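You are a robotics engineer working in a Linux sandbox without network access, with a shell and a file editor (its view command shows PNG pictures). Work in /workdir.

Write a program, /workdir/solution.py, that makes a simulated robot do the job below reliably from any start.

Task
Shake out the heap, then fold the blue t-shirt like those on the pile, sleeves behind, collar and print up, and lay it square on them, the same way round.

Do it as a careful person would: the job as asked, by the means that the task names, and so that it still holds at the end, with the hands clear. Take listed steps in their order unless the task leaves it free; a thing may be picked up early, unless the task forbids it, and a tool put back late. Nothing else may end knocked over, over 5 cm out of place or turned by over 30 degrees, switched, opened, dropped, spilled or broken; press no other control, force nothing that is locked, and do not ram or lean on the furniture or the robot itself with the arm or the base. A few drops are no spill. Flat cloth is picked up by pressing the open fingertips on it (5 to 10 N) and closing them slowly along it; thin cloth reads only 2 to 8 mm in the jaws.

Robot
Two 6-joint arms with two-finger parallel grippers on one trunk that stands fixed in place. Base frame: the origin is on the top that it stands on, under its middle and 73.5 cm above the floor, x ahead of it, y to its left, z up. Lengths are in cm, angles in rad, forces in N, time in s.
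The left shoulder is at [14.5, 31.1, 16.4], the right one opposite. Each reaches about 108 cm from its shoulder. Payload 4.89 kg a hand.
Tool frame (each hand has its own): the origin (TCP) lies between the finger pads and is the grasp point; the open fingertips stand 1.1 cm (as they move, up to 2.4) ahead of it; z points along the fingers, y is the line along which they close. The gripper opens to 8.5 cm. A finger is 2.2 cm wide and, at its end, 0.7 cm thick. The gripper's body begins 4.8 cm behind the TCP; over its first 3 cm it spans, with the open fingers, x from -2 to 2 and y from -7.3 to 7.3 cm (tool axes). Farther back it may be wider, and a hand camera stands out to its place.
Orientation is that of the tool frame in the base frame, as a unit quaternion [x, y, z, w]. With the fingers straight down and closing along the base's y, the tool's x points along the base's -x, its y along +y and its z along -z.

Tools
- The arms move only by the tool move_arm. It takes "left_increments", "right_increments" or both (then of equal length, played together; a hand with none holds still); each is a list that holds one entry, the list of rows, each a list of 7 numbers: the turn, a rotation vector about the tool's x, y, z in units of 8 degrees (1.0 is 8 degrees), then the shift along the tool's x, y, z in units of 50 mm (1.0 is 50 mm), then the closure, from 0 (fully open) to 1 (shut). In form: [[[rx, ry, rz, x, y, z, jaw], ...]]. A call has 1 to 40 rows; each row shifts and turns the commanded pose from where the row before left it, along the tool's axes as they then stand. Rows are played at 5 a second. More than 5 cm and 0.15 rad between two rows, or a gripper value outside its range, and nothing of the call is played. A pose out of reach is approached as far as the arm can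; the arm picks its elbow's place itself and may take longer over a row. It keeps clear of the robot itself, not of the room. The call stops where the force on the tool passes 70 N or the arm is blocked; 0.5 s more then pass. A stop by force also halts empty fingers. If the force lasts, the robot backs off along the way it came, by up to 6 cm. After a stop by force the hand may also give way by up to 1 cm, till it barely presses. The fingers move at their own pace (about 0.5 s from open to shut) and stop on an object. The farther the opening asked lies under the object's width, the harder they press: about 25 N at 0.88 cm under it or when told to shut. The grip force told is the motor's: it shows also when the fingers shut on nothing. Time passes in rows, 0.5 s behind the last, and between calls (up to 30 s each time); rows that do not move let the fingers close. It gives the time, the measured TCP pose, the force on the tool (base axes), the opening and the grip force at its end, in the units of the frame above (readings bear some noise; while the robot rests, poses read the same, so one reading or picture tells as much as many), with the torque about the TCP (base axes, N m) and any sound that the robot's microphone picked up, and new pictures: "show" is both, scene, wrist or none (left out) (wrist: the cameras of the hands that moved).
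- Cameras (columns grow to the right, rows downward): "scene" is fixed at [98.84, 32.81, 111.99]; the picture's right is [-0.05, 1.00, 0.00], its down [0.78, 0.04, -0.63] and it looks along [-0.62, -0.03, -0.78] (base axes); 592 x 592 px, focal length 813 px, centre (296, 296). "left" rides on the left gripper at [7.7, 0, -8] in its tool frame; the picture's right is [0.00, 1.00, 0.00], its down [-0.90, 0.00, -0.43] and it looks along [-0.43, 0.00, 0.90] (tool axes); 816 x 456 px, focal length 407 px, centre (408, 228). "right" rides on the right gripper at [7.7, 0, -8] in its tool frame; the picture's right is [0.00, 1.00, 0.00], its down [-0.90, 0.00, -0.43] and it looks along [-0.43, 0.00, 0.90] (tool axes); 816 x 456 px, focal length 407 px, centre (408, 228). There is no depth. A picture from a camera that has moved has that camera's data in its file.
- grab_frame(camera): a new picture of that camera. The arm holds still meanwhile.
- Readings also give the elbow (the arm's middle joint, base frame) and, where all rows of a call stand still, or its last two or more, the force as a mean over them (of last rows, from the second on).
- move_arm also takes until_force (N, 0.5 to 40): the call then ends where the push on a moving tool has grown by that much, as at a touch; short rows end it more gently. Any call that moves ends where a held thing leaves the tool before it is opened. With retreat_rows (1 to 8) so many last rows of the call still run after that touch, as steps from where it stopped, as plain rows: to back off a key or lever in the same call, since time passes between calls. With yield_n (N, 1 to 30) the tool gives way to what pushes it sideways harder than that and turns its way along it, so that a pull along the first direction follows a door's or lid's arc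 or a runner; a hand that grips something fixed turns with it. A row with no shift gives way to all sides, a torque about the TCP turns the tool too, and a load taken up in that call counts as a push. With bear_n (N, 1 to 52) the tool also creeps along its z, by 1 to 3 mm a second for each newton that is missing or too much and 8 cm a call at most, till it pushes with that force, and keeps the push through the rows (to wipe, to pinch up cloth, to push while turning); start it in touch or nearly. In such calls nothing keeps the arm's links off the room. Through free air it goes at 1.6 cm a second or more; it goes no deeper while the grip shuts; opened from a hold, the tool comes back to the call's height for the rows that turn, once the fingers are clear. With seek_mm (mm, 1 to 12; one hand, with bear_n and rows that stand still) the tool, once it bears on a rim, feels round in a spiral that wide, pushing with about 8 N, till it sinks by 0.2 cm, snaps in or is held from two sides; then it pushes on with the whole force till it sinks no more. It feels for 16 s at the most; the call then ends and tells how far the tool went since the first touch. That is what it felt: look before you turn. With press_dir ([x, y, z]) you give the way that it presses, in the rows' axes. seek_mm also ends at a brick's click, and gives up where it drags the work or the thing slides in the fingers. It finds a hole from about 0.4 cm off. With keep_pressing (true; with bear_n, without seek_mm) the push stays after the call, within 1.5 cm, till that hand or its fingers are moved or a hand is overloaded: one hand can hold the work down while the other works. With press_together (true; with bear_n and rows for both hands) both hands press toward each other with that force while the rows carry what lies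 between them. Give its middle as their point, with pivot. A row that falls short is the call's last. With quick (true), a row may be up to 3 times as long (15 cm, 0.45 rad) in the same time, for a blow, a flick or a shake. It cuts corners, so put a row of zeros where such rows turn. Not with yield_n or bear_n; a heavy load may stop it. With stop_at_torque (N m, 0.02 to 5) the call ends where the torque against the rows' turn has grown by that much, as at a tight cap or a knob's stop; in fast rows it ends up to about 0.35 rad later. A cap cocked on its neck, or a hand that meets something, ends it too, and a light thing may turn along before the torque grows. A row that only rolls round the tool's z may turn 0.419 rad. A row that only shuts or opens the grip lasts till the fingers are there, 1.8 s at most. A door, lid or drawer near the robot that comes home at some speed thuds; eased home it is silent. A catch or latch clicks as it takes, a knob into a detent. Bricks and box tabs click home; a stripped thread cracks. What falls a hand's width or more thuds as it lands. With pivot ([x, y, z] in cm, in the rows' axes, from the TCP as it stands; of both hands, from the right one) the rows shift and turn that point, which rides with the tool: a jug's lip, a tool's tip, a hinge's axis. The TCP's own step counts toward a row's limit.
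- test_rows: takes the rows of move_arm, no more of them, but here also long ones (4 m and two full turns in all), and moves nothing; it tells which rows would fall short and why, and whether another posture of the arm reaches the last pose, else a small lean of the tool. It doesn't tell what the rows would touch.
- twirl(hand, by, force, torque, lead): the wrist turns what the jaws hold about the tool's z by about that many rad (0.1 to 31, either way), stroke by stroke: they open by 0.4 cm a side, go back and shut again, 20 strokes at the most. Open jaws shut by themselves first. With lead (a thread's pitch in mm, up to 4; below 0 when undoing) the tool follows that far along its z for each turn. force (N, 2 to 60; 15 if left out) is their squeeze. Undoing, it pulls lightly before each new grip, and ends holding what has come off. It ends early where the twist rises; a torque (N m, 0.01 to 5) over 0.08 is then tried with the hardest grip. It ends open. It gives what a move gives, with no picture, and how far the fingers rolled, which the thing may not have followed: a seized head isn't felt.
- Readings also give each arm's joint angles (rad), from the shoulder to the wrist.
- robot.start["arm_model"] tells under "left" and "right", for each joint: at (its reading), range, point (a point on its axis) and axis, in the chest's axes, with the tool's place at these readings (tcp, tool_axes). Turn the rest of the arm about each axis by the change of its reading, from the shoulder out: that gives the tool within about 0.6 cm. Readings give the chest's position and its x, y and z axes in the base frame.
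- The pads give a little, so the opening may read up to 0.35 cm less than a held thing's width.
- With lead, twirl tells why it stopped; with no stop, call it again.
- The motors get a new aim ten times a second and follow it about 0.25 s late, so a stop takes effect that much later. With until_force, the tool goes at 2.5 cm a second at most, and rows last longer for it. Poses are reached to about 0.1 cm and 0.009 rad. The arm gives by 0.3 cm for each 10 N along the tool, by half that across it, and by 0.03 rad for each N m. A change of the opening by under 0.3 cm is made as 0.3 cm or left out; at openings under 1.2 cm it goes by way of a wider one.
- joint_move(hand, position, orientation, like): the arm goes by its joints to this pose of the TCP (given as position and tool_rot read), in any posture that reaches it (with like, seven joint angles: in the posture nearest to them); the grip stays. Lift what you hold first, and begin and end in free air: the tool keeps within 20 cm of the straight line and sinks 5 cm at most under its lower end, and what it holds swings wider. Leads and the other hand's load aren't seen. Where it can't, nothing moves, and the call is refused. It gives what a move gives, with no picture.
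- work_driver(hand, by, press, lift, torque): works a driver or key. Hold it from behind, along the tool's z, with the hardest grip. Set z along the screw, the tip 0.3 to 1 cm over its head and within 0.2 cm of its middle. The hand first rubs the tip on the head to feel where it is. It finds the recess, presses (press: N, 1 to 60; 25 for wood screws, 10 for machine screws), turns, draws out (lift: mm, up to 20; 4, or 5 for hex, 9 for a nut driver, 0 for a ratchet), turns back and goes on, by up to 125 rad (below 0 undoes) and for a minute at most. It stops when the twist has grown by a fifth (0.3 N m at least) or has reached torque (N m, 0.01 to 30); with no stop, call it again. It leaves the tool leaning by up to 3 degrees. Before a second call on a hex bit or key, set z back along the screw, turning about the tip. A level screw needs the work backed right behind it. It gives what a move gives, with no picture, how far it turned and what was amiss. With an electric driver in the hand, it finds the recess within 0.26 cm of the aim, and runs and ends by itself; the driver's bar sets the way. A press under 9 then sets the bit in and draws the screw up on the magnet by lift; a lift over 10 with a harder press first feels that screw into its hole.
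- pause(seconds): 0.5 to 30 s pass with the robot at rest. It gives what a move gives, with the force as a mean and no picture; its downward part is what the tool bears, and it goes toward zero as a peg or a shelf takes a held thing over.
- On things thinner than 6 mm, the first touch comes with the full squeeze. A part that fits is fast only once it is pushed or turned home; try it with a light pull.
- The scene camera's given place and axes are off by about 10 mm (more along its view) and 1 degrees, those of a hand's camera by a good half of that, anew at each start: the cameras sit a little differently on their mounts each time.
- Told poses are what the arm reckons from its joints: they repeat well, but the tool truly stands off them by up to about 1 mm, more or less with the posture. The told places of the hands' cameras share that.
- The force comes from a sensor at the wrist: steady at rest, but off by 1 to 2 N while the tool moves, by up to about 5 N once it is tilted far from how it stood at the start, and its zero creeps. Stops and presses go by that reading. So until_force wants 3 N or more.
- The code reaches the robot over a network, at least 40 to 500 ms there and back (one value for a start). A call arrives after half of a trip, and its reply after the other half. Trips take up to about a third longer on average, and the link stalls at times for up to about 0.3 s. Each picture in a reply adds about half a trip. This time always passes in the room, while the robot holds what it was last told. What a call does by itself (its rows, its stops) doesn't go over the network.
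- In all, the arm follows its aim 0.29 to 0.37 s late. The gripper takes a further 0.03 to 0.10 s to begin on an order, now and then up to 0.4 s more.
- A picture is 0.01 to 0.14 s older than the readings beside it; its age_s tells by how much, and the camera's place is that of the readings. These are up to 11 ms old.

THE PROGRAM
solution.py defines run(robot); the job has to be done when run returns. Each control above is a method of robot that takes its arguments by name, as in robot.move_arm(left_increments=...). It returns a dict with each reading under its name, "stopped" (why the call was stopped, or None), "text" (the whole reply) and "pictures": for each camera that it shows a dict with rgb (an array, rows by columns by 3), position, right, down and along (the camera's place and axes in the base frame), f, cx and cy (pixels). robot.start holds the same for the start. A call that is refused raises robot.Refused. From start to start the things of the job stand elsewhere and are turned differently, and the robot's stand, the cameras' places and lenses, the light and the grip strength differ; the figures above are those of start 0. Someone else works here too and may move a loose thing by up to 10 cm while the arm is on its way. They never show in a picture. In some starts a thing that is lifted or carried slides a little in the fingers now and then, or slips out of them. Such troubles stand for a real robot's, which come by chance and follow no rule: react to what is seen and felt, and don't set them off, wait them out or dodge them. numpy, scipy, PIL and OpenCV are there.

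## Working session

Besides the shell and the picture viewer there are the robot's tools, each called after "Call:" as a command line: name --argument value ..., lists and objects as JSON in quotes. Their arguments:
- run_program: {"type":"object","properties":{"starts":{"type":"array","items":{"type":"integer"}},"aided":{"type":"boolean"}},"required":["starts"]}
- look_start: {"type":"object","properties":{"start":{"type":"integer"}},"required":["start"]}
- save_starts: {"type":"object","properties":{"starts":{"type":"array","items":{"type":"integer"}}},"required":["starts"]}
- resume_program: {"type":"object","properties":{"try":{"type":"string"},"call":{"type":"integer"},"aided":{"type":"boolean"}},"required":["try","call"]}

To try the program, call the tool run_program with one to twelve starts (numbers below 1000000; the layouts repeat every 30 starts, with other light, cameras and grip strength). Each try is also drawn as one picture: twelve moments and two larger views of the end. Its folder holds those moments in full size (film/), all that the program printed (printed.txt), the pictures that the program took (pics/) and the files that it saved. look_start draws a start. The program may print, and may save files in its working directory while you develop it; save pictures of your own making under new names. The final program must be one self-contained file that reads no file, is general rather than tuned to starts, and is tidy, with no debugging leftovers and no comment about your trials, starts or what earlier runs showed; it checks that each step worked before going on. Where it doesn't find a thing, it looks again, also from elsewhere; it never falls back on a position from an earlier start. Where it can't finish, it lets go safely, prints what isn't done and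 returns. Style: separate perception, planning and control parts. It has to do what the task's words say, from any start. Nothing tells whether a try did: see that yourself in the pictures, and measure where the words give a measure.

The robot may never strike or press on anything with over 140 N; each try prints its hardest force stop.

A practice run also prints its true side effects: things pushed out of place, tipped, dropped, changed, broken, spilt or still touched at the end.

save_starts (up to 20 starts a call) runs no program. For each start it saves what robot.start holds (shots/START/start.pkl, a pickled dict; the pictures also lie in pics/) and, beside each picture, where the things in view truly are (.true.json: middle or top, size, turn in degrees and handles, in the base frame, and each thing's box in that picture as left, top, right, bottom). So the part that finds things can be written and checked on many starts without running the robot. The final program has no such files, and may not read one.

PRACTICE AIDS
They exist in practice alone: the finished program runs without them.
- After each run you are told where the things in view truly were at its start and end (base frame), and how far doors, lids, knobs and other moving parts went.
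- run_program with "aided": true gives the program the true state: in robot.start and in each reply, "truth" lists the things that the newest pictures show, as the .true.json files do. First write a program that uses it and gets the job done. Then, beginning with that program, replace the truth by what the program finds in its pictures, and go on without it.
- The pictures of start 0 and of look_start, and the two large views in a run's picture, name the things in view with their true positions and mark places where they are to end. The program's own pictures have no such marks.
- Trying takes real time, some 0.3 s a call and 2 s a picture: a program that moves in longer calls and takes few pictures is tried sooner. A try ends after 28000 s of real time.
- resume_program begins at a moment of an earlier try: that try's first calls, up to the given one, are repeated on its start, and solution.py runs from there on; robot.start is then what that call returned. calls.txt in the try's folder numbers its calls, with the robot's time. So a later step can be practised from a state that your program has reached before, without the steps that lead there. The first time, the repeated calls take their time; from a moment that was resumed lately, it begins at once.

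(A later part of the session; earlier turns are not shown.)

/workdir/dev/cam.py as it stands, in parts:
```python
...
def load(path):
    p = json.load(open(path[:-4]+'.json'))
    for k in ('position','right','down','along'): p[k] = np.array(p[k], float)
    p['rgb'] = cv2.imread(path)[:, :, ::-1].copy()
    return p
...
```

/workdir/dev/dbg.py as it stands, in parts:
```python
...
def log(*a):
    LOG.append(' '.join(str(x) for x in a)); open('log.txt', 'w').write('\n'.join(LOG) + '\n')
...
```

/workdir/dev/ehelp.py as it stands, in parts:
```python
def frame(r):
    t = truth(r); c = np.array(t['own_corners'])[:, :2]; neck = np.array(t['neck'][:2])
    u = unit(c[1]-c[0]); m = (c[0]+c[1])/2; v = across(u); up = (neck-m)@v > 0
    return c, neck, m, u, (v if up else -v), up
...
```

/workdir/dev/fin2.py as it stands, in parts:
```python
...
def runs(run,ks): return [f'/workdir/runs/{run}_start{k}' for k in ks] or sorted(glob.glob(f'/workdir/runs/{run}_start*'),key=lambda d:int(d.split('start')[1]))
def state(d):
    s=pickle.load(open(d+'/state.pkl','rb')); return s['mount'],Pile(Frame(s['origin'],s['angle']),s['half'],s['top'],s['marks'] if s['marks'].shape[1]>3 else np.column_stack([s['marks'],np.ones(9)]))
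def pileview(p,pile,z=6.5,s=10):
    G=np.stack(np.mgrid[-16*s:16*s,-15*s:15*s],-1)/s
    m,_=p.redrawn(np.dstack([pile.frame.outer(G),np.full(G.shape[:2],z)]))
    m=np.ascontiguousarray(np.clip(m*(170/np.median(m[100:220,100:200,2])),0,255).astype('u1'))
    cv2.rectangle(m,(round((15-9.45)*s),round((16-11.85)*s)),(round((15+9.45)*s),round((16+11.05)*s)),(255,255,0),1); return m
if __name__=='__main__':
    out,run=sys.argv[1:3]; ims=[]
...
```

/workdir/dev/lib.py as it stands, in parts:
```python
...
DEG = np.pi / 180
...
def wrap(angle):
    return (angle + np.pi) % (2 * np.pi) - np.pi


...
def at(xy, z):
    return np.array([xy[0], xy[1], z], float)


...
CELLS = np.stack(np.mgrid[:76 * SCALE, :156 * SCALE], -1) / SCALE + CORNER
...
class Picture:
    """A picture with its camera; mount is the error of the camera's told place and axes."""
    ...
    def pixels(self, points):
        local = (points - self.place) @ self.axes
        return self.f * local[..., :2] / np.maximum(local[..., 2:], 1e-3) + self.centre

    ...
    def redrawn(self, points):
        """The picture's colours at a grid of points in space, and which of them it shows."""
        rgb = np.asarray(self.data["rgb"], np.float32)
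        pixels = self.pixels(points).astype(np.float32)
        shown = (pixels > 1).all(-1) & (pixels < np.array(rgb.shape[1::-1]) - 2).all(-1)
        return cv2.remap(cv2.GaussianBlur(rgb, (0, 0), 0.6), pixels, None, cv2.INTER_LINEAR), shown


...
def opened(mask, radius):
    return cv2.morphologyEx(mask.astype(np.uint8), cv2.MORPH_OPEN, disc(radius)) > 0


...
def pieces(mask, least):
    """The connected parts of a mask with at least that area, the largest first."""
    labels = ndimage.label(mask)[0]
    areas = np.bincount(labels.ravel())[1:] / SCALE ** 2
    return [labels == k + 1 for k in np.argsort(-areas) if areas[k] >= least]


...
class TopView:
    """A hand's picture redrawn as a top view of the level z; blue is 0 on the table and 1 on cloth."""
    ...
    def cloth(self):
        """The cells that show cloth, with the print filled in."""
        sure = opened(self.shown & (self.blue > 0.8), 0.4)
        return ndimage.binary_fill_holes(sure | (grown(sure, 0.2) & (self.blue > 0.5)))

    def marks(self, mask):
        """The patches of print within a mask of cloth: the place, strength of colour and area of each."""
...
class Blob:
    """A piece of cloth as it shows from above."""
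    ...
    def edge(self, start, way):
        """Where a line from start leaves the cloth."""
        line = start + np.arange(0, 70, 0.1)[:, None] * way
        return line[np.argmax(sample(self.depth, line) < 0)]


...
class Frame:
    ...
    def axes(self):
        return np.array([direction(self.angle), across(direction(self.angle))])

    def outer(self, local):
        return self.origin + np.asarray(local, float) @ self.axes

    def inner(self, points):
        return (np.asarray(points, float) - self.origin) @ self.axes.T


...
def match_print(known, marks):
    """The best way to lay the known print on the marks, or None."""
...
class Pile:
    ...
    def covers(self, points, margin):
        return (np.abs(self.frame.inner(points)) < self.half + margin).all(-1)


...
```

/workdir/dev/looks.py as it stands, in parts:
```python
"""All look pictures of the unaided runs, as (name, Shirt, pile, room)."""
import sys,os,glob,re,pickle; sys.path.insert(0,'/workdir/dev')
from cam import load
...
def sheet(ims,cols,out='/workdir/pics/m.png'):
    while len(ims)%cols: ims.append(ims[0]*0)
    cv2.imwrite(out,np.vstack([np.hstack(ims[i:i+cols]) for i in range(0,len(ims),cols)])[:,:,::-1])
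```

Call:
run_program --starts '[33,36,45,46,47,48,49,50,51,52,53,57]' --aided true

```text
start 33: the program ran to its end; ended at 314 s after 142 calls; force stops 0; side effects: none; picture: runs/022_start33/film.png
truly, at the start (base frame, cm): blue t-shirt middle [25.3, 23.1, 3.0], its own corners (two of the hem, then the upper outer ends) [[24.5, 30.2, 0.2], [25.1, 24.7, 0.1], [15.1, 19.5, 0.1], [32.8, 29.1, 0.1]], the middle of its top edge [22.6, 14.5, 0.4], 20% lying open; folded blue t-shirt middle [30.6, -7.6, 3.7], turned 95.0 degrees; folded blue t-shirt middle [29.4, -8.3, 1.6], turned 92.0 degrees; small grey board middle [30.1, -8.1, 0.3], turned 94.0 degrees
truly, at the end (base frame, cm): blue t-shirt middle [30.7, -9.0, 5.7], its own corners (two of the hem, then the upper outer ends) [[21.4, -10.3, 4.9], [20.7, -7.6, 4.9], [29.2, -13.9, 5.7], [28.3, -5.3, 4.9]], the middle of its top edge [19.5, -8.6, 5.3], 29% lying open; folded blue t-shirt middle [30.5, -7.5, 3.7], turned 95.0 degrees; folded blue t-shirt middle [29.3, -8.3, 1.6], turned 93.0 degrees; small grey board middle [30.1, -8.1, 0.3], turned 94.0 degrees
shirt shaken out
shirt turned
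shirt laid flat
shirt halved
shirt stacked

start 36: the program ran to its end; ended at 327 s after 142 calls; force stops 0; side effects: none; picture: runs/022_start36/film.png
truly, at the start (base frame, cm): blue t-shirt middle [25.3, 23.1, 3.0], its own corners (two of the hem, then the upper outer ends) [[24.5, 30.2, 0.2], [25.1, 24.7, 0.1], [15.1, 19.5, 0.1], [32.8, 29.1, 0.1]], the middle of its top edge [22.6, 14.5, 0.4], 20% lying open; folded blue t-shirt middle [33.6, -15.8, 3.7], turned 93.0 degrees; folded blue t-shirt middle [32.4, -16.4, 1.6], turned 90.0 degrees; small grey board middle [33.1, -16.3, 0.3], turned 92.0 degrees
truly, at the end (base frame, cm): blue t-shirt middle [33.5, -17.5, 5.9], its own corners (two of the hem, then the upper outer ends) [[25.4, -18.1, 4.9], [23.8, -14.1, 4.9], [31.1, -22.0, 6.3], [30.6, -14.9, 4.9]], the middle of its top edge [22.6, -17.5, 4.9], 28% lying open; folded blue t-shirt middle [33.5, -15.8, 3.7], turned 93.0 degrees; folded blue t-shirt middle [32.4, -16.4, 1.6], turned 91.0 degrees; small grey board middle [33.1, -16.3, 0.3], turned 92.0 degrees
shirt shaken out
shirt turned
shirt laid flat
shirt halved
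shirt stacked

start 45: the program ran to its end; ended at 312 s after 142 calls; force stops 0; side effects: none; picture: runs/022_start45/film.png
truly, at the start (base frame, cm): blue t-shirt middle [22.7, 24.9, 3.0], its own corners (two of the hem, then the upper outer ends) [[23.5, 17.8, 0.2], [22.9, 23.3, 0.1], [32.9, 28.5, 0.1], [15.2, 18.9, 0.1]], the middle of its top edge [25.4, 33.5, 0.4], 20% lying open; folded blue t-shirt middle [28.9, -13.1, 3.7], turned 109.0 degrees; folded blue t-shirt middle [28.0, -14.1, 1.6], turned 107.0 degrees; small grey board middle [28.5, -13.7, 0.3], turned 108.0 degrees
truly, at the end (base frame, cm): blue t-shirt middle [29.1, -14.4, 5.7], its own corners (two of the hem, then the upper outer ends) [[20.5, -18.7, 4.9], [19.8, -14.4, 4.9], [28.9, -19.0, 5.7], [24.4, -11.8, 4.9]], the middle of its top edge [18.3, -16.4, 4.9], 29% lying open; folded blue t-shirt middle [28.8, -13.1, 3.7], turned 110.0 degrees; folded blue t-shirt middle [28.0, -14.1, 1.6], turned 107.0 degrees; small grey board middle [28.5, -13.7, 0.3], turned 108.0 degrees
shirt shaken out
shirt turned
shirt laid flat
shirt halved
shirt stacked

start 46: the program ran to its end; ended at 343 s after 142 calls; force stops 0; side effects: none; picture: runs/022_start46/film.png
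truly, at the start (base frame, cm): blue t-shirt middle [22.7, 24.9, 3.0], its own corners (two of the hem, then the upper outer ends) [[23.5, 17.8, 0.2], [22.9, 23.3, 0.1], [32.9, 28.5, 0.1], [15.2, 18.9, 0.1]], the middle of its top edge [25.4, 33.5, 0.4], 20% lying open
truly, at the end (base frame, cm): blue t-shirt middle [33.6, -24.9, 5.7], its own corners (two of the hem, then the upper outer ends) [[26.6, -28.7, 4.9], [23.6, -26.2, 5.6], [34.0, -28.7, 6.0], [29.3, -22.7, 4.9]], the middle of its top edge [22.4, -27.6, 5.2], 29% lying open; folded blue t-shirt middle [32.5, -23.9, 3.7], turned 112.0 degrees; folded blue t-shirt middle [31.7, -24.8, 1.6], turned 110.0 degrees; small grey board middle [32.3, -24.7, 0.3], turned 111.0 degrees
shirt shaken out
shirt turned
shirt laid flat
shirt halved
shirt stacked

start 47: the program ran to its end; ended at 291 s after 142 calls; force stops 0; side effects: none; picture: runs/022_start47/film.png
truly, at the start (base frame, cm): blue t-shirt middle [22.7, 24.9, 3.0], its own corners (two of the hem, then the upper outer ends) [[23.5, 17.8, 0.2], [22.9, 23.3, 0.1], [32.9, 28.5, 0.1], [15.2, 18.9, 0.1]], the middle of its top edge [25.4, 33.5, 0.4], 20% lying open; folded blue t-shirt middle [35.1, -23.5, 3.7], turned 80.0 degrees; folded blue t-shirt middle [34.1, -23.3, 1.6], turned 77.0 degrees; small grey board middle [34.5, -23.9, 0.3], turned 79.0 degrees
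truly, at the end (base frame, cm): blue t-shirt middle [35.0, -25.0, 5.8], its own corners (two of the hem, then the upper outer ends) [[26.4, -24.1, 5.2], [26.1, -19.4, 4.9], [31.9, -28.5, 5.7], [32.7, -21.0, 4.9]], the middle of its top edge [24.3, -21.8, 4.9], 29% lying open; folded blue t-shirt middle [35.0, -23.5, 3.7], turned 80.0 degrees; folded blue t-shirt middle [34.1, -23.2, 1.6], turned 78.0 degrees; small grey board middle [34.5, -23.9, 0.3], turned 79.0 degrees
shirt shaken out
shirt turned
shirt laid flat
shirt halved
shirt stacked

start 48: the program ran to its end; ended at 295 s after 142 calls; force stops 0; side effects: none; picture: runs/022_start48/film.png
truly, at the start (base frame, cm): blue t-shirt middle [25.3, 23.1, 3.0], its own corners (two of the hem, then the upper outer ends) [[24.5, 30.2, 0.2], [25.1, 24.7, 0.1], [15.1, 19.5, 0.1], [32.8, 29.1, 0.1]], the middle of its top edge [22.6, 14.5, 0.4], 20% lying open; folded blue t-shirt middle [31.1, -9.9, 3.7], turned 110.0 degrees; folded blue t-shirt middle [30.3, -10.8, 1.6], turned 107.0 degrees; small grey board middle [30.8, -10.5, 0.3], turned 109.0 degrees
truly, at the end (base frame, cm): blue t-shirt middle [31.2, -11.5, 5.8], its own corners (two of the hem, then the upper outer ends) [[22.7, -14.7, 4.9], [21.4, -12.2, 4.9], [31.6, -16.8, 5.7], [26.8, -8.6, 4.9]], the middle of its top edge [20.2, -14.1, 5.1], 28% lying open; folded blue t-shirt middle [31.1, -9.9, 3.7], turned 110.0 degrees; folded blue t-shirt middle [30.2, -10.8, 1.6], turned 108.0 degrees; small grey board middle [30.8, -10.5, 0.3], turned 109.0 degrees
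shirt shaken out
shirt turned
shirt laid flat
shirt halved
shirt stacked

start 49: the program ran to its end; ended at 323 s after 144 calls; force stops 0; side effects: none; picture: runs/022_start49/film.png
truly, at the start (base frame, cm): blue t-shirt middle [22.7, 24.9, 3.0], its own corners (two of the hem, then the upper outer ends) [[23.5, 17.8, 0.2], [22.9, 23.3, 0.1], [32.9, 28.5, 0.1], [15.2, 18.9, 0.1]], the middle of its top edge [25.4, 33.5, 0.4], 20% lying open; folded blue t-shirt middle [31.1, -24.2, 3.7], turned 112.0 degrees; folded blue t-shirt middle [30.3, -25.0, 1.6], turned 109.0 degrees; small grey board middle [30.8, -24.9, 0.3], turned 111.0 degrees
truly, at the end (base frame, cm): blue t-shirt middle [31.9, -25.0, 5.8], its own corners (two of the hem, then the upper outer ends) [[25.2, -27.3, 4.9], [22.7, -26.1, 4.9], [31.6, -30.0, 5.9], [27.9, -23.7, 4.9]], the middle of its top edge [20.4, -27.6, 4.9], 31% lying open; folded blue t-shirt middle [31.0, -24.3, 3.7], turned 112.0 degrees; folded blue t-shirt middle [30.2, -25.0, 1.6], turned 110.0 degrees; small grey board middle [30.8, -24.9, 0.3], turned 111.0 degrees
shirt shaken out
shirt turned
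shirt laid flat
shirt halved
shirt stacked

start 50: the program ran to its end; ended at 325 s after 144 calls; force stops 0; side effects: none; picture: runs/022_start50/film.png
truly, at the start (base frame, cm): blue t-shirt middle [30.3, 3.1, 3.0], its own corners (two of the hem, then the upper outer ends) [[29.5, 10.2, 0.2], [30.1, 4.7, 0.1], [20.1, -0.5, 0.1], [37.8, 9.1, 0.1]], the middle of its top edge [27.6, -5.5, 0.4], 20% lying open
truly, at the end (base frame, cm): blue t-shirt middle [34.9, -48.7, 5.5], its own corners (two of the hem, then the upper outer ends) [[27.8, -48.1, 4.9], [27.0, -42.1, 4.9], [31.5, -50.5, 5.6], [35.1, -47.5, 4.9]], the middle of its top edge [23.7, -45.1, 5.0], 32% lying open; folded blue t-shirt middle [34.6, -46.8, 3.7], turned 76.0 degrees; folded blue t-shirt middle [33.6, -46.7, 1.6], turned 74.0 degrees; small grey board middle [33.9, -47.1, 0.3], turned 74.0 degrees
shirt shaken out
shirt turned
shirt laid flat
shirt halved
shirt stacked

start 51: the program ran to its end; ended at 325 s after 144 calls; force stops 0; side effects: none; picture: runs/022_start51/film.png
truly, at the start (base frame, cm): blue t-shirt middle [22.7, 24.9, 3.0], its own corners (two of the hem, then the upper outer ends) [[23.5, 17.8, 0.2], [22.9, 23.3, 0.1], [32.9, 28.5, 0.1], [15.2, 18.9, 0.1]], the middle of its top edge [25.4, 33.5, 0.4], 20% lying open; folded blue t-shirt middle [30.4, -23.7, 3.7], turned 80.0 degrees; folded blue t-shirt middle [29.4, -23.4, 1.6], turned 78.0 degrees
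truly, at the end (base frame, cm): blue t-shirt middle [30.9, -25.4, 5.6], its own corners (two of the hem, then the upper outer ends) [[23.1, -24.7, 4.9], [21.6, -21.7, 4.9], [27.9, -29.7, 5.7], [29.6, -22.2, 4.9]], the middle of its top edge [19.8, -22.3, 4.9], 30% lying open; folded blue t-shirt middle [30.4, -23.6, 3.7], turned 81.0 degrees; folded blue t-shirt middle [29.4, -23.3, 1.6], turned 78.0 degrees; small grey board middle [29.8, -24.0, 0.3], turned 79.0 degrees
shirt shaken out
shirt turned
shirt laid flat
shirt halved
shirt stacked

start 52: the program ran to its end; ended at 302 s after 143 calls; force stops 0; side effects: none; picture: runs/022_start52/film.png
truly, at the start (base frame, cm): blue t-shirt middle [22.7, 24.9, 3.0], its own corners (two of the hem, then the upper outer ends) [[23.5, 17.8, 0.2], [22.9, 23.3, 0.1], [32.9, 28.5, 0.1], [15.2, 18.9, 0.1]], the middle of its top edge [25.4, 33.5, 0.4], 20% lying open; folded blue t-shirt middle [33.4, -12.0, 3.7], turned 84.0 degrees; folded blue t-shirt middle [32.4, -11.6, 1.6], turned 81.0 degrees; small grey board middle [32.9, -12.4, 0.3], turned 82.0 degrees
truly, at the end (base frame, cm): blue t-shirt middle [33.2, -13.2, 5.7], its own corners (two of the hem, then the upper outer ends) [[24.2, -14.3, 4.9], [25.7, -11.4, 5.0], [30.4, -16.7, 5.6], [31.0, -8.5, 4.9]], the middle of its top edge [21.8, -10.8, 4.3], 30% lying open; folded blue t-shirt middle [33.4, -11.9, 3.7], turned 84.0 degrees; folded blue t-shirt middle [32.4, -11.6, 1.6], turned 81.0 degrees; small grey board middle [32.9, -12.3, 0.3], turned 82.0 degrees
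shirt shaken out
shirt turned
shirt laid flat
shirt halved
shirt stacked

start 53: the program ran to its end; ended at 351 s after 170 calls; force stops 0; side effects: none; picture: runs/022_start53/film.png
truly, at the start (base frame, cm): blue t-shirt middle [25.3, 23.1, 3.0], its own corners (two of the hem, then the upper outer ends) [[24.5, 30.2, 0.2], [25.1, 24.7, 0.1], [15.1, 19.5, 0.1], [32.8, 29.1, 0.1]], the middle of its top edge [22.6, 14.5, 0.4], 20% lying open; folded blue t-shirt middle [32.7, -23.5, 3.7], turned 62.0 degrees; folded blue t-shirt middle [31.8, -23.8, 1.6], turned 59.0 degrees; small grey board middle [32.0, -23.6, 0.3], turned 61.0 degrees
truly, at the end (base frame, cm): blue t-shirt middle [32.5, -24.9, 5.8], its own corners (two of the hem, then the upper outer ends) [[24.5, -22.0, 4.9], [24.8, -18.5, 4.9], [29.1, -28.4, 6.1], [32.0, -19.9, 4.9]], the middle of its top edge [23.2, -18.5, 4.9], 29% lying open; folded blue t-shirt middle [32.7, -23.4, 3.7], turned 62.0 degrees; folded blue t-shirt middle [31.8, -23.8, 1.6], turned 60.0 degrees; small grey board middle [32.0, -23.6, 0.3], turned 61.0 degrees
setback: the cloth slipped out of a hand
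shirt shaken out
shirt shaken out
shirt turned
shirt laid flat
shirt halved
shirt stacked

start 57: the program ran to its end; ended at 306 s after 130 calls; force stops 0; side effects: none; picture: runs/022_start57/film.png
truly, at the start (base frame, cm): blue t-shirt middle [27.7, 4.9, 3.0], its own corners (two of the hem, then the upper outer ends) [[28.5, -2.2, 0.2], [27.9, 3.3, 0.1], [37.9, 8.5, 0.1], [20.2, -1.1, 0.1]], the middle of its top edge [30.4, 13.5, 0.4], 20% lying open; folded blue t-shirt middle [35.0, -41.3, 3.7], turned 120.0 degrees; folded blue t-shirt middle [34.4, -41.8, 1.6], turned 117.0 degrees
truly, at the end (base frame, cm): blue t-shirt middle [36.5, -42.2, 5.7], its own corners (two of the hem, then the upper outer ends) [[30.2, -46.2, 4.9], [25.1, -43.6, 4.9], [35.3, -46.6, 5.9], [34.9, -40.6, 4.9]], the middle of its top edge [26.6, -47.4, 5.3], 30% lying open; folded blue t-shirt middle [35.0, -41.2, 3.7], turned 121.0 degrees; folded blue t-shirt middle [34.5, -41.7, 1.6], turned 119.0 degrees; small grey board middle [34.8, -41.9, 0.3], turned 119.0 degrees
shirt shaken out
shirt laid flat
shirt halved
shirt stacked
```

```bash
cd /workdir; cat > dev/prof.py <<'E'
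#!/usr/bin/env python3
"""prof.py run tags starts: scene crops round the pile"""
import sys,os,pickle; sys.path.insert(0,'/workdir/dev')
from looks import *
from fin2 import runs
run,tags=sys.argv[1],sys.argv[2].split(','); ims=[]
for d in runs(run,sys.argv[3:]):
    mount,pile=state(d)
    for t in tags:
        p=Picture(pickle.load(open(f'{d}/x_{t}_scene.pkl','rb'))); c=p.pixels(at(pile.frame.outer([4,-1]),9)).astype(int)
        m=np.pad(p.data['rgb'],((150,150),(150,150),(0,0)))[c[1]+150-100:c[1]+150+70,c[0]+150-85:c[0]+150+85].astype('f4')
        m=cv2.resize(np.clip(m*230/np.percentile(m[...,2],97),0,255).astype('u1'),None,fx=1.4,fy=1.4,interpolation=cv2.INTER_CUBIC)
        cv2.putText(m,d[-2:]+t,(3,14),0,0.5,(0,0,0),3);cv2.putText(m,d[-2:]+t,(3,14),0,0.5,(255,255,255),1); ims.append(m)
sheet(ims,len(tags) if len(tags)>4 else 2*len(tags))
E
python3 dev/prof.py 022 a1,a2,a3,a4,b2,b4,c2,c4 33 36 45 46 47 49 && echo ok; for k in 33 36 45 46 47 48 49 50 51 52 53 57; do echo $k $(grep -B1 "STEREO\|ROOM" runs/022_start$k/log.txt | grep -o "top [0-9.]*$") $(grep -c NOLEAN runs/022_start$k/log.txt) $(grep "SNAP c4" runs/022_start$k/log.txt | sed 's/np.float64//g' | cut -c9-); done; grep -B6 -A2 slipped runs/022_start53/log.txt | cut -c1-200 | head; grep -n "bear_n" -A3 runs/022_start53/log.txt | head -5 | cut -c1-220
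```

```text
33 top 7.7 top 7.7 top 7.7 top 7.4 0 {'left': ([8.8, 6.6], (6.2), [-10.0, -39.0]), 'right': ([-9.6, 6.5], (6.1), [-0.0, -40.0])}
36 top 8.6 top 8.6 top 8.6 top 7.9 0 {'left': ([8.6, 6.5], (6.1), [-10.0, -40.0]), 'right': ([-9.2, 6.6], (6.0), [-0.0, -40.0])}
45 top 8.3 top 8.3 top 8.1 top 7.3 0 {'left': ([8.7, 6.7], (6.4), [-25.0, -21.0]), 'right': ([-9.5, 6.6], (6.3), [-10.0, -36.0])}
46 top 7.8 top 7.8 top 7.8 top 7.3 0 {'left': ([-9.5, 6.7], (6.0), [-4.0, -49.0]), 'right': ([8.7, 6.7], (6.1), [-6.0, -27.0])}
47 top 8.4 top 8.4 top 8.4 top 7.6 0 {'left': ([-9.1, 6.7], (6.4), [10.0, -38.0]), 'right': ([8.8, 6.7], (6.3), [-0.0, -40.0])}
48 top 9.4 top 9.4 top 9.5 top 9.3 0 {'left': ([8.7, 6.5], (6.2), [-19.0, -33.0]), 'right': ([-9.8, 6.7], (6.1), [-10.0, -36.0])}
49 top 9.0 top 9.0 top 8.9 top 7.8 0 {'left': ([-9.6, 6.8], (6.5), [-4.0, -49.0]), 'right': ([9.0, 6.8], (6.6), [-6.0, -27.0])}
50 top 7.4 top 7.4 top 7.2 top 7.2 0 {'left': ([9.3, 7.1], (6.1), [-17.0, -55.0]), 'right': ([-8.8, 7.1], (6.2), [-17.0, -13.0])}
51 top 7.4 top 7.4 top 7.4 top 7.1 0 {'left': ([-9.3, 6.6], (6.0), [10.0, -38.0]), 'right': ([8.8, 6.7], (6.0), [-0.0, -40.0])}
52 top 7.7 top 7.7 top 7.6 top 7.6 0 {'left': ([9.1, 6.5], (6.1), [-11.0, -32.0]), 'right': ([-9.9, 6.5], (6.1), [-0.0, -40.0])}
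53 top 7.9 top 7.9 top 8.0 top 7.4 0 {'left': ([-9.2, 6.7], (6.0), [9.0, -35.0]), 'right': ([8.8, 6.6], (6.0), [-0.0, -40.0])}
57 top 7.7 top 7.7 top 7.5 top 7.4 0 {'left': ([8.8, 6.7], (6.1), [-27.0, -47.0]), 'right': ([-9.2, 6.5], (6.3), [-19.0, 6.0])}
29:#18 move_arm 12 ['bear_n'] t=30.6 wall=163 | [32.0, 31.4, 2.8] F[1.2, -0.6, 6.3] w0.67 g5.0 | [17.4, 15.5, 2.6] F[-0.1, 1.4, 6.8] w0.52 g3.9
30-#19 move_arm 4 [] t=32.1 wall=185 | [31.9, 31.4, 3.1] F[0.2, -0.4, -0.5] w0.59 g3.8 | [17.4, 15.4, 2.9] F[0.8, 0.8, -0.3] w0.48 g2.5
31-#20 move_arm 13 [] t=35.6 wall=246 | [35.9, 23.1, 40.2] F[-0.2, 0.0, -1.5] w0.55 g3.1 | [35.9, 1.6, 40.3] F[0.9, 0.6, -0.6] w0.44 g2.4
32-#21 move_arm 4 ['until_force'] t=41.9 wall=318 | [36.0, 36.1, 40.3] F[-0.2, 0.1, -1.2] w0.52 g1.4 | [36.0, -11.3, 40.3] F[0.9, -0.3, -0.5] w0.0 g17.6 STOP stopped in row 4 (left hand): the force on the tool changed by
--Traceback (most recent call last):
  File "/workdir/dev/prof.py", line 12, in <module>
    m=cv2.resize(np.clip(m*230/np.percentile(m[...,2],97),0,255).astype('u1'),None,fx=1.4,fy=1.4,interpolation=cv2.INTER_CUBIC)
                               ~~~~~~~~~~~~~^^^^^^^^^^^^^
    return _quantile_unchecked(
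        a, q, axis, out, overwrite_input, method, keepdims, weights)
    return _ureduce(a,
                    func=_quantile_ureduce_func,
    ...<5 lines>...
                    overwrite_input=overwrite_input,
                    method=method)
    r = func(a, **kwargs)
    result = _quantile(arr,
                       quantiles=q,
    ...<2 lines>...
                       out=out,
                       weights=wgt)
    slices_having_nans = np.isnan(arr[-1, ...])
                                  ~~~^^^^^^^^^
IndexError: index -1 is out of bounds for axis 0 with size 0
```

```bash
cd /workdir; python3 - <<'E'
import sys; sys.path.insert(0,'dev')
from looks import *
from fin2 import runs
for d in runs('022',[]):
    mount,pile=state(d); p=Picture(pickle.load(open(f'{d}/x_a1_scene.pkl','rb'))); print(d[-2:],p.place.round(),p.pixels(at(pile.frame.outer([4,-1]),9)).round(),p.data['rgb'].shape)
E
```

```text
33 [84. 15. 78.] [ 32. 426.] (592, 592, 3)
36 [76. 35. 86.] [ 16. 376.] (592, 592, 3)
45 [113.  58.  73.] [ 91. 363.] (592, 592, 3)
46 [72. 37. 81.] [-71. 352.] (592, 592, 3)
47 [78. 60. 65.] [ 14. 287.] (592, 592, 3)
48 [97. 35. 63.] [-15. 416.] (592, 592, 3)
49 [88. 62. 60.] [ 17. 336.] (592, 592, 3)
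50 [90.  2. 81.] [-122.  472.] (592, 592, 3)
51 [67. 28. 76.] [-123.  421.] (592, 592, 3)
52 [108.  14.  94.] [ 23. 482.] (592, 592, 3)
53 [81. 13. 73.] [-162.  553.] (592, 592, 3)
57 [120.  35.  97.] [ 54. 308.] (592, 592, 3)
```

```bash
cd /workdir; cat > dev/rel.py <<'E'
#!/usr/bin/env python3
"""rel.py run tags starts: top view, relief and oblique view"""
import sys,os,pickle; sys.path.insert(0,'/workdir/dev')
from looks import *
from fin2 import runs,pileview
def relief0(pics,pile,zs):
    G=np.stack(np.mgrid[-16*10:16*10,-15*10:15*10],-1)/10; P=pile.frame.outer(G); sc=[]
    for z in zs:
        T=[]
        for p in pics:
            g=np.log(p.redrawn(np.dstack([P,np.full(P.shape[:2],z)]))[0].sum(-1)+20)
            g=cv2.GaussianBlur(g,(0,0),0.8)-cv2.GaussianBlur(g,(0,0),4)
            T.append(g/np.sqrt(cv2.GaussianBlur(g*g,(0,0),4)+1e-5))
        sc.append(cv2.GaussianBlur(sum(a*b for a,b in combinations(T,2))/3,(0,0),5))
    sc=np.array(sc); return zs[sc.argmax(0)],sc.max(0)
if __name__=='__main__':
  run,tags=sys.argv[1],sys.argv[2].split(','); ims=[]
  for d in runs(run,sys.argv[3:]):
    mount,pile=state(d); col=[]
    for t in tags:
        P=pickle.load(open(f'{d}/x_{t[:2]}.pkl','rb')); pics=[Picture(x,mount) for x in P[:3]]
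        if 't' in t[2:]:
            m=pileview(pics[2],pile,6.0); cv2.putText(m,d[-2:]+t[:2],(4,16),0,0.6,(0,0,0),3);cv2.putText(m,d[-2:]+t[:2],(4,16),0,0.6,(255,255,255),1); col.append(m)
        if 'r' in t[2:]:
            h,s=relief0(pics,pile,np.arange(-1,11,0.25)); m=np.ascontiguousarray(cv2.applyColorMap(np.clip((h-2)*32,0,255).astype('u1'),cv2.COLORMAP_TURBO)[...,::-1])
            cv2.rectangle(m,(round((15-9.45)*10),round((16-11.85)*10)),(round((15+9.45)*10),round((16+11.05)*10)),(255,255,255),1); col.append(m)
        if 'o' in t[2:]:
            o=P[3]['rgb'][110:350,228:588].astype('f4'); o=np.clip(o*170/np.median(o[90:130,140:220,2]),0,255).astype('u1'); col.append(cv2.resize(o,(300,200),interpolation=cv2.INTER_AREA))
    ims.append(np.vstack(col))
  sheet(ims,6)
E
python3 dev/rel.py 022 s2tro && echo ok
```

```text
ok
```

View /workdir/pics/m.png

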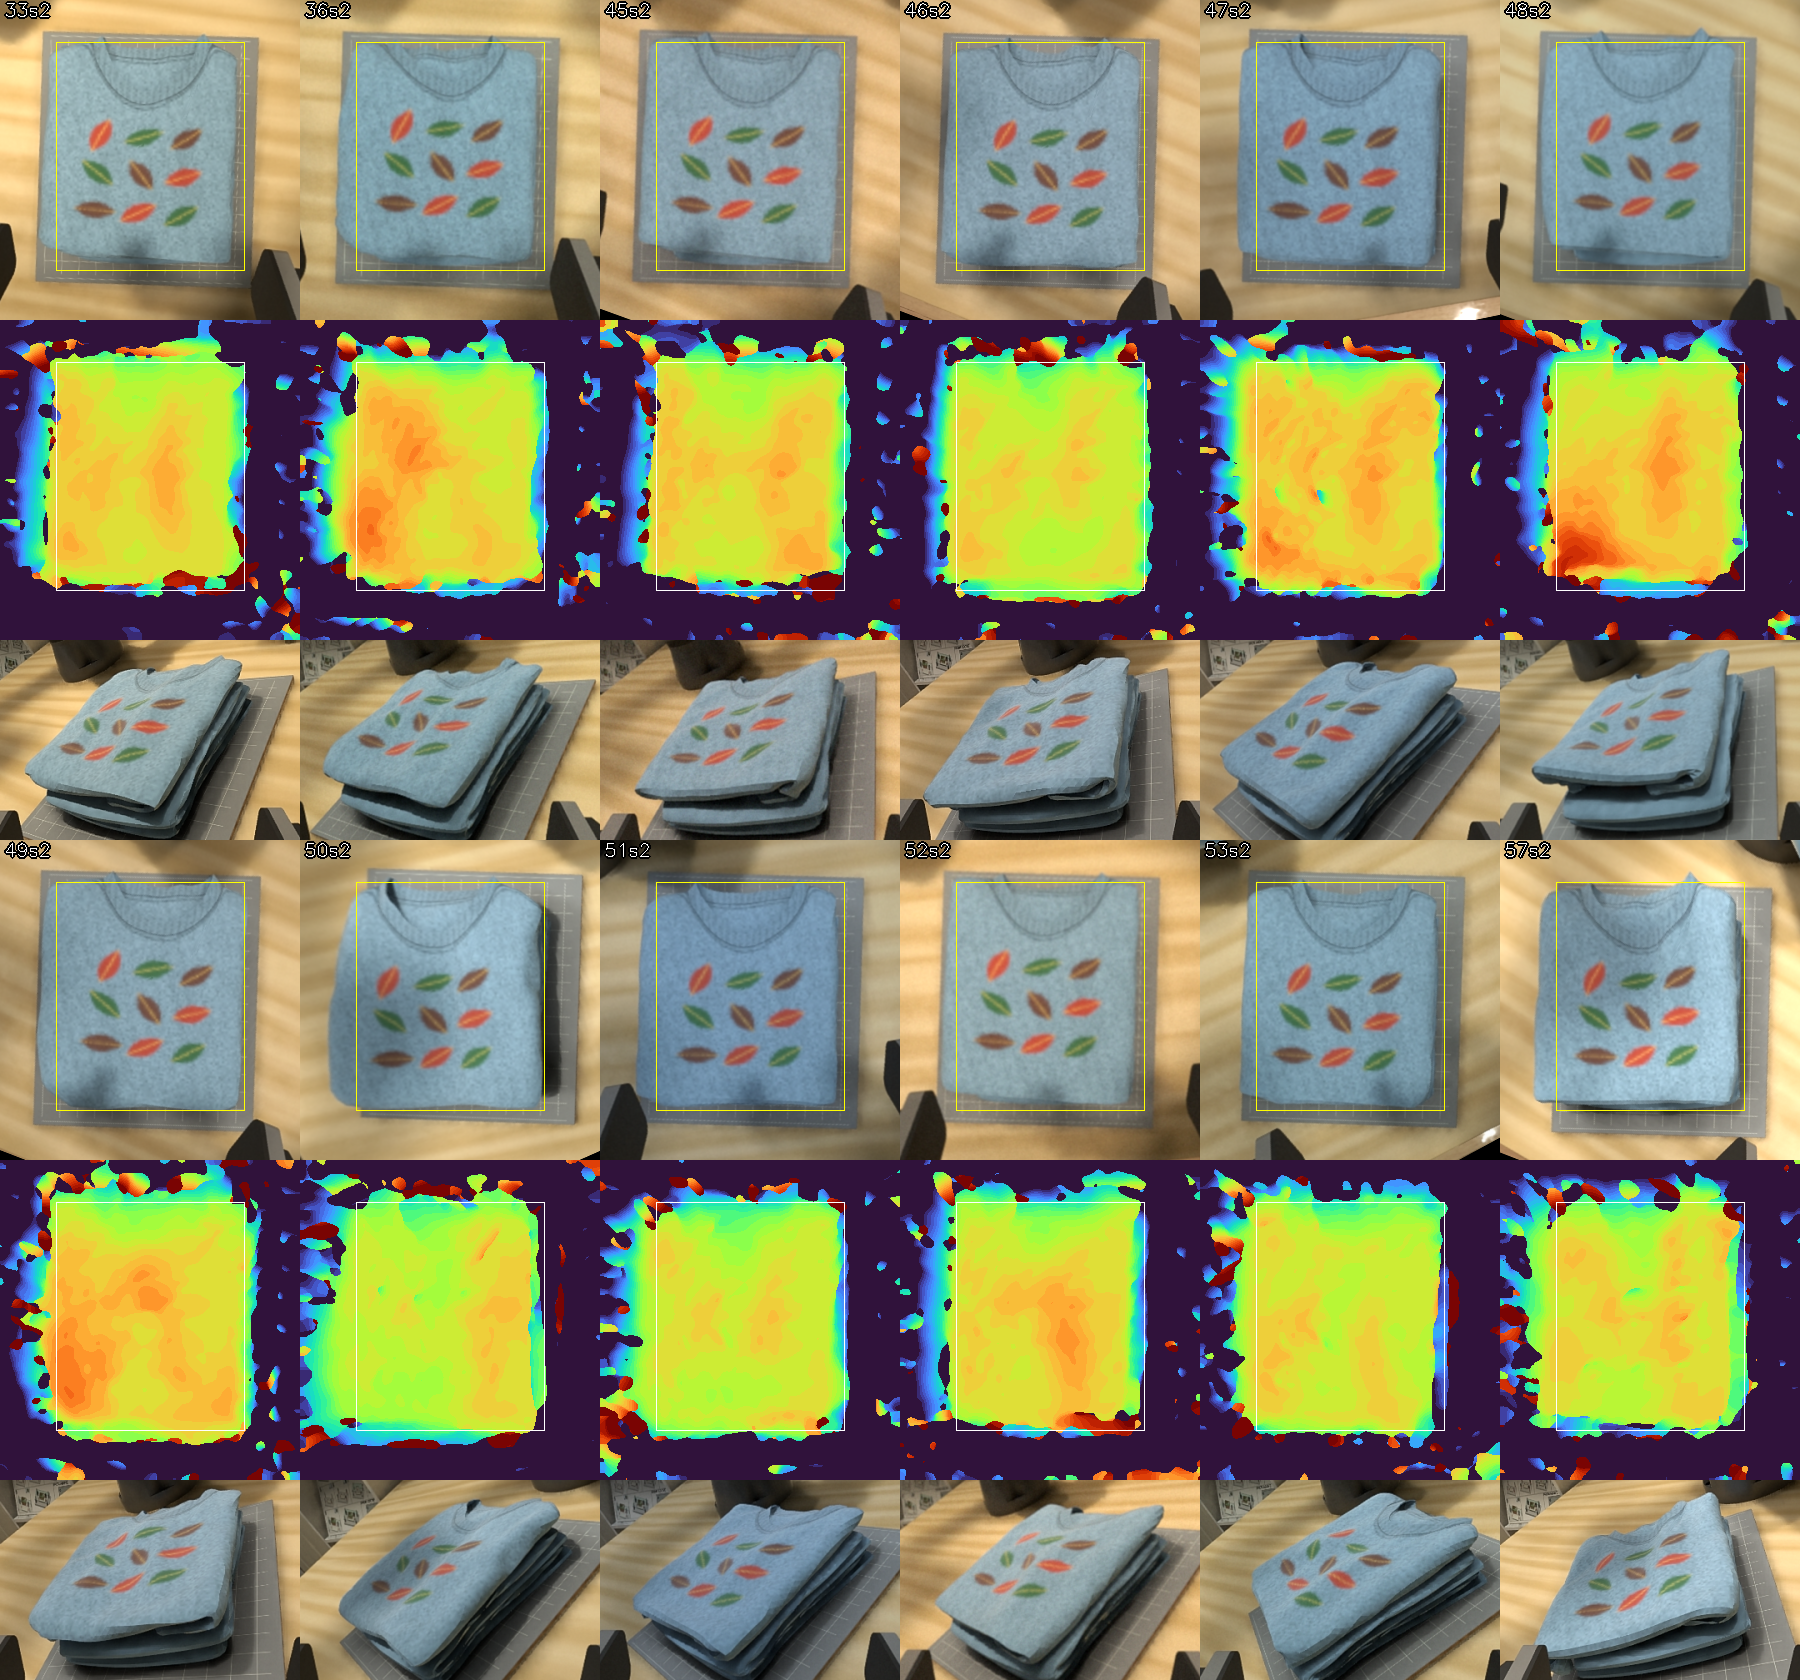

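```bash
cd /workdir; cat > /tmp/t9.py <<'E'
import sys; sys.path.insert(0,'/workdir/dev')
from looks import *
from fin2 import runs
for d in runs(sys.argv[1],[]):
    mount,pile=state(d); out=d[-2:]
    for t in sys.argv[2].split(','):
        P=pickle.load(open(f'{d}/x_{t}.pkl','rb')); v=TopView(Picture(P[2],mount),6.8); mask=max(pieces(opened(v.cloth(),0.4),100),key=lambda p:pile.covers(CELLS[p],0).sum())
        m=match_print(pile.marks,v.marks(mask)); v=TopView(Picture(P[2],mount),5.8); mask=max(pieces(opened(v.cloth(),0.4),100),key=lambda p:pile.covers(CELLS[p],0).sum()); b=Blob(mask); F=pile.frame
        far=[F.inner(b.edge(F.outer([u,0]),-F.axes[1]))[1] for u in (-7,0,7)]; near=[F.inner(b.edge(F.outer([u,0]),F.axes[1]))[1] for u in (-7,0,7)]
        bot=[F.inner(b.edge(F.outer([0,u]),F.axes[0]))[0] for u in (-6,0,6)]
        out+=f" | {t} print {F.inner(m.frame.origin).round(1)} {wrap(m.frame.angle-F.angle)/DEG:.1f} far {np.round(far,1)} near {np.round(near,1)} bot {np.round(bot,1)}"
    print(out)
E
python3 /tmp/t9.py 022 s0,s2; python3 dev/rel.py 022 s0ro && echo ok
```

```text
33 | s0 print [-1.2 -0.5] -4.3 far [-10.3 -11.  -11.3] near [8.7 8.8 8.5] bot [10.4 10.9 10.7] | s2 print [-1.2 -0.6] -3.9 far [-10.5 -11.  -11.3] near [8.9 8.8 8.5] bot [10.2 10.7 10.6]
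36 | s0 print [-2.1 -0.4] -3.4 far [-10.8 -11.6 -11.5] near [8.7 8.9 8.7] bot [10.5 10.9 10.5] | s2 print [-2.1 -0.5] -3.2 far [-10.8 -11.4 -11.5] near [8.9 8.9 8.7] bot [10.5 10.9 10.6]
45 | s0 print [-1.4 -0.4] -6.2 far [-10.2 -10.8 -11.3] near [9.1 8.8 8.5] bot [10.4 10.8 10.7] | s2 print [-1.6 -0.7] -5.7 far [-10.9 -11.2 -11.5] near [9.2 9.  8.7] bot [10.4 10.7 10.5]
46 | s0 print [-1.1 -0. ] -4.1 far [-10.4 -10.9 -11.2] near [9.  8.9 9. ] bot [10.8 10.9 11.1] | s2 print [-1.2 -0.1] -3.8 far [-10.4 -10.9 -11.2] near [9.2 8.9 9. ] bot [10.8 10.9 11. ]
47 | s0 print [-1.3 -0.7] -3.4 far [-11.2 -11.5 -11.5] near [9.1 9.1 8.8] bot [10.6 10.8 11. ] | s2 print [-1.3 -0.9] -3.3 far [-11.2 -11.5 -11.5] near [9.1 9.1 8.8] bot [10.4 10.8 11. ]
48 | s0 print [-1.9 -0.5] -3.8 far [-10.9 -11.  -10.3] near [8.7 8.8 8.7] bot [10.5 10.9 10.5] | s2 print [-1.9 -0.8] -3.8 far [-10.9 -11.3 -10.6] near [8.7 8.8 8.5] bot [10.5 10.9 10.5]
49 | s0 print [-1.7  0.2] -5.9 far [-11.1 -11.3 -11.3] near [9.6 9.3 9.4] bot [11.  11.1 11.3] | s2 print [-1.8  0.3] -6.3 far [-11.1 -11.2 -11.4] near [9.9 9.5 9.4] bot [11.  10.9 11.4]
50 | s0 print [-1.2 -0.8] 2.6 far [-11.  -12.3 -12.7] near [10.2  9.6  9.1] bot [11.2 10.8 11.3] | s2 print [-1.1 -0.8] 2.0 far [-10.9 -12.1 -12.3] near [10.3  9.6  9.3] bot [11.2 10.8 11.1]
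51 | s0 print [-1.  -0.4] -1.4 far [-10.9 -11.4 -11.6] near [9.1 9.  9. ] bot [11.1 10.8 10.8] | s2 print [-1.  -0.5] -1.4 far [-10.9 -11.3 -11.6] near [9.  8.9 9. ] bot [10.9 10.8 10.8]
52 | s0 print [-2.2 -0.6] -3.4 far [-10.5 -11.  -11.2] near [8.9 8.9 8.6] bot [10.4 10.7 10.7] | s2 print [-2.2 -0.7] -2.9 far [-10.7 -11.  -11.2] near [9.1 8.9 8.6] bot [10.4 10.7 10.7]
53 | s0 print [-0.9 -0.6] -4.1 far [-10.5 -11.1 -11.3] near [8.9 8.9 8.7] bot [11.  10.7 11. ] | s2 print [-1.  -0.6] -3.9 far [-10.5 -11.  -11.1] near [8.9 8.9 8.7] bot [10.7 10.7 11. ]
57 | s0 print [-0.8 -0.6] 0.8 far [-11.2 -11.7 -12.1] near [9.4 9.1 9.1] bot [10.7 11.2 10.8] | s2 print [-0.8 -0.7] 0.7 far [-11.3 -11.6 -11.8] near [9.2 9.  9.1] bot [10.7 11.2 10.8]
ok
```

View /workdir/pics/m.png

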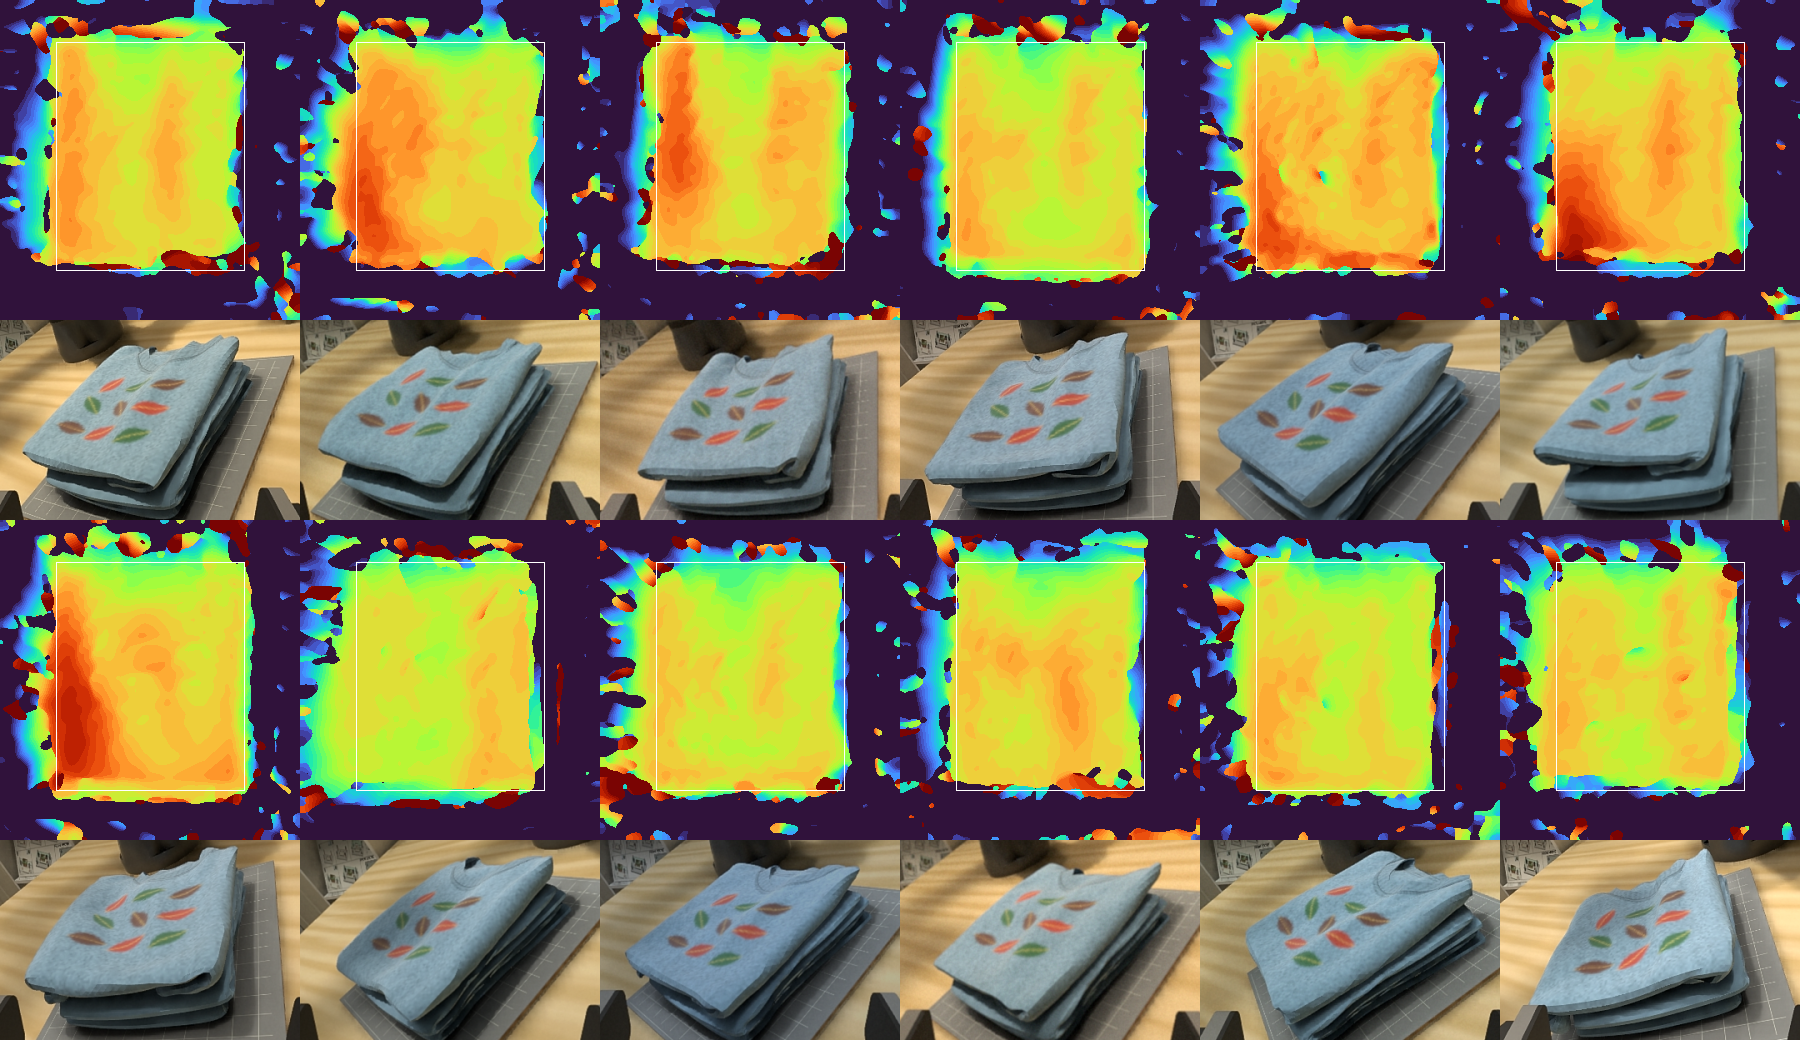

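```bash
cd /workdir; python3 - <<'E'
import glob,re,numpy as np
for run in ('017','018','021','022'):
    rows={}
    for d in sorted(glob.glob(f'runs/{run}_start*')):
        L=[l for l in open(d+'/log.txt') if l.startswith('#')]; idx=[i for i,l in enumerate(L) if 'bear_n' in l]
        for n,i in enumerate(idx):
            k='first' if n==0 else 'last' if n==len(idx)-1 else 'half' if n==len(idx)-2 else 'hem'
            j=i+(1 if run in('017',) else 2)
            rows.setdefault(k,[]).extend([(float(a),float(b)) for a,b in re.findall(r'w([0-9.]+) g([0-9.]+)',L[j])])
    print(run,{k:(np.percentile([w for w,g in v],[10,50,90]).round(2).tolist(),np.percentile([g for w,g in v],[10,50,90]).round().tolist()) for k,v in rows.items()})
E
for r in 021 022; do for k in 33 36 48 50 53; do grep -m1 -A3 bear_n runs/${r}_start$k/log.txt | grep -o "w[0-9.]* g[0-9.]*" | tr '\n' ' '; echo; done; echo; done
```

```text
017 {'first': ([0.24, 0.33, 2.22], [4.0, 24.0, 41.0]), 'hem': ([0.23, 0.3, 0.38], [18.0, 28.0, 40.0]), 'half': ([0.23, 0.29, 0.36], [22.0, 28.0, 40.0]), 'last': ([0.45, 0.68, 0.73], [6.0, 10.0, 41.0])}
018 {'first': ([0.27, 0.32, 0.39], [19.0, 30.0, 40.0]), 'hem': ([0.24, 0.36, 0.44], [15.0, 26.0, 39.0]), 'half': ([0.26, 0.29, 0.36], [16.0, 28.0, 38.0]), 'last': ([0.37, 0.6, 0.74], [5.0, 10.0, 37.0])}
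021 {'first': ([0.27, 0.32, 0.42], [16.0, 24.0, 40.0]), 'hem': ([0.28, 0.32, 0.4], [20.0, 27.0, 39.0]), 'half': ([0.23, 0.29, 0.37], [18.0, 25.0, 40.0]), 'last': ([0.49, 0.65, 0.71], [6.0, 9.0, 23.0])}
022 {'first': ([0.26, 0.36, 0.49], [3.0, 8.0, 39.0]), 'hem': ([0.28, 0.39, 0.47], [4.0, 20.0, 40.0]), 'half': ([0.29, 0.38, 0.45], [5.0, 9.0, 35.0]), 'last': ([0.59, 0.68, 0.77], [4.0, 9.0, 25.0])}
w0.44 g33.3 w0.32 g44.2 w0.4 g33.6 w0.32 g43.5 w0.4 g32.4 w0.32 g43.7 w0.4 g33.1 w0.32 g43.9 
w0.79 g3.5 w0.36 g17.2 w0.43 g26.5 w0.36 g18.0 w0.43 g25.5 w0.32 g17.6 w0.4 g25.4 w0.32 g17.9 
w0.61 g4.2 w0.36 g21.1 w0.57 g3.2 w0.36 g20.9 w0.53 g2.4 w0.36 g20.6 w0.36 g23.5 w0.36 g21.1 
w0.36 g39.7 w0.28 g44.0 w0.36 g39.3 w0.28 g43.7 w0.32 g37.8 w0.28 g44.1 w0.32 g39.0 w0.28 g43.3 
w0.48 g13.1 w0.33 g21.9 w0.48 g13.5 w0.33 g21.5 w0.44 g21.7 w0.33 g21.9 w0.41 g22.3 w0.33 g21.7 

w0.51 g7.8 w0.4 g8.3 w0.51 g6.7 w0.4 g8.3 w0.51 g6.3 w0.4 g8.0 w0.47 g5.2 w0.4 g7.9 
w0.4 g27.0 w0.4 g5.6 w0.4 g27.0 w0.4 g5.1 w0.36 g27.3 w0.4 g5.0 w0.36 g26.7 w0.4 g4.8 
w0.36 g24.2 w0.53 g5.1 w0.36 g23.5 w0.44 g3.7 w0.36 g23.7 w0.44 g3.5 w0.36 g24.4 w0.44 g3.4 
w0.48 g11.9 w0.4 g7.1 w0.48 g11.9 w0.36 g6.7 w0.44 g10.3 w0.36 g6.3 w0.44 g10.0 w0.36 g6.3 
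w0.67 g5.0 w0.52 g3.9 w0.59 g3.8 w0.48 g2.5 w0.55 g3.1 w0.44 g2.4 w0.52 g1.4 w0.0 g17.6 
```

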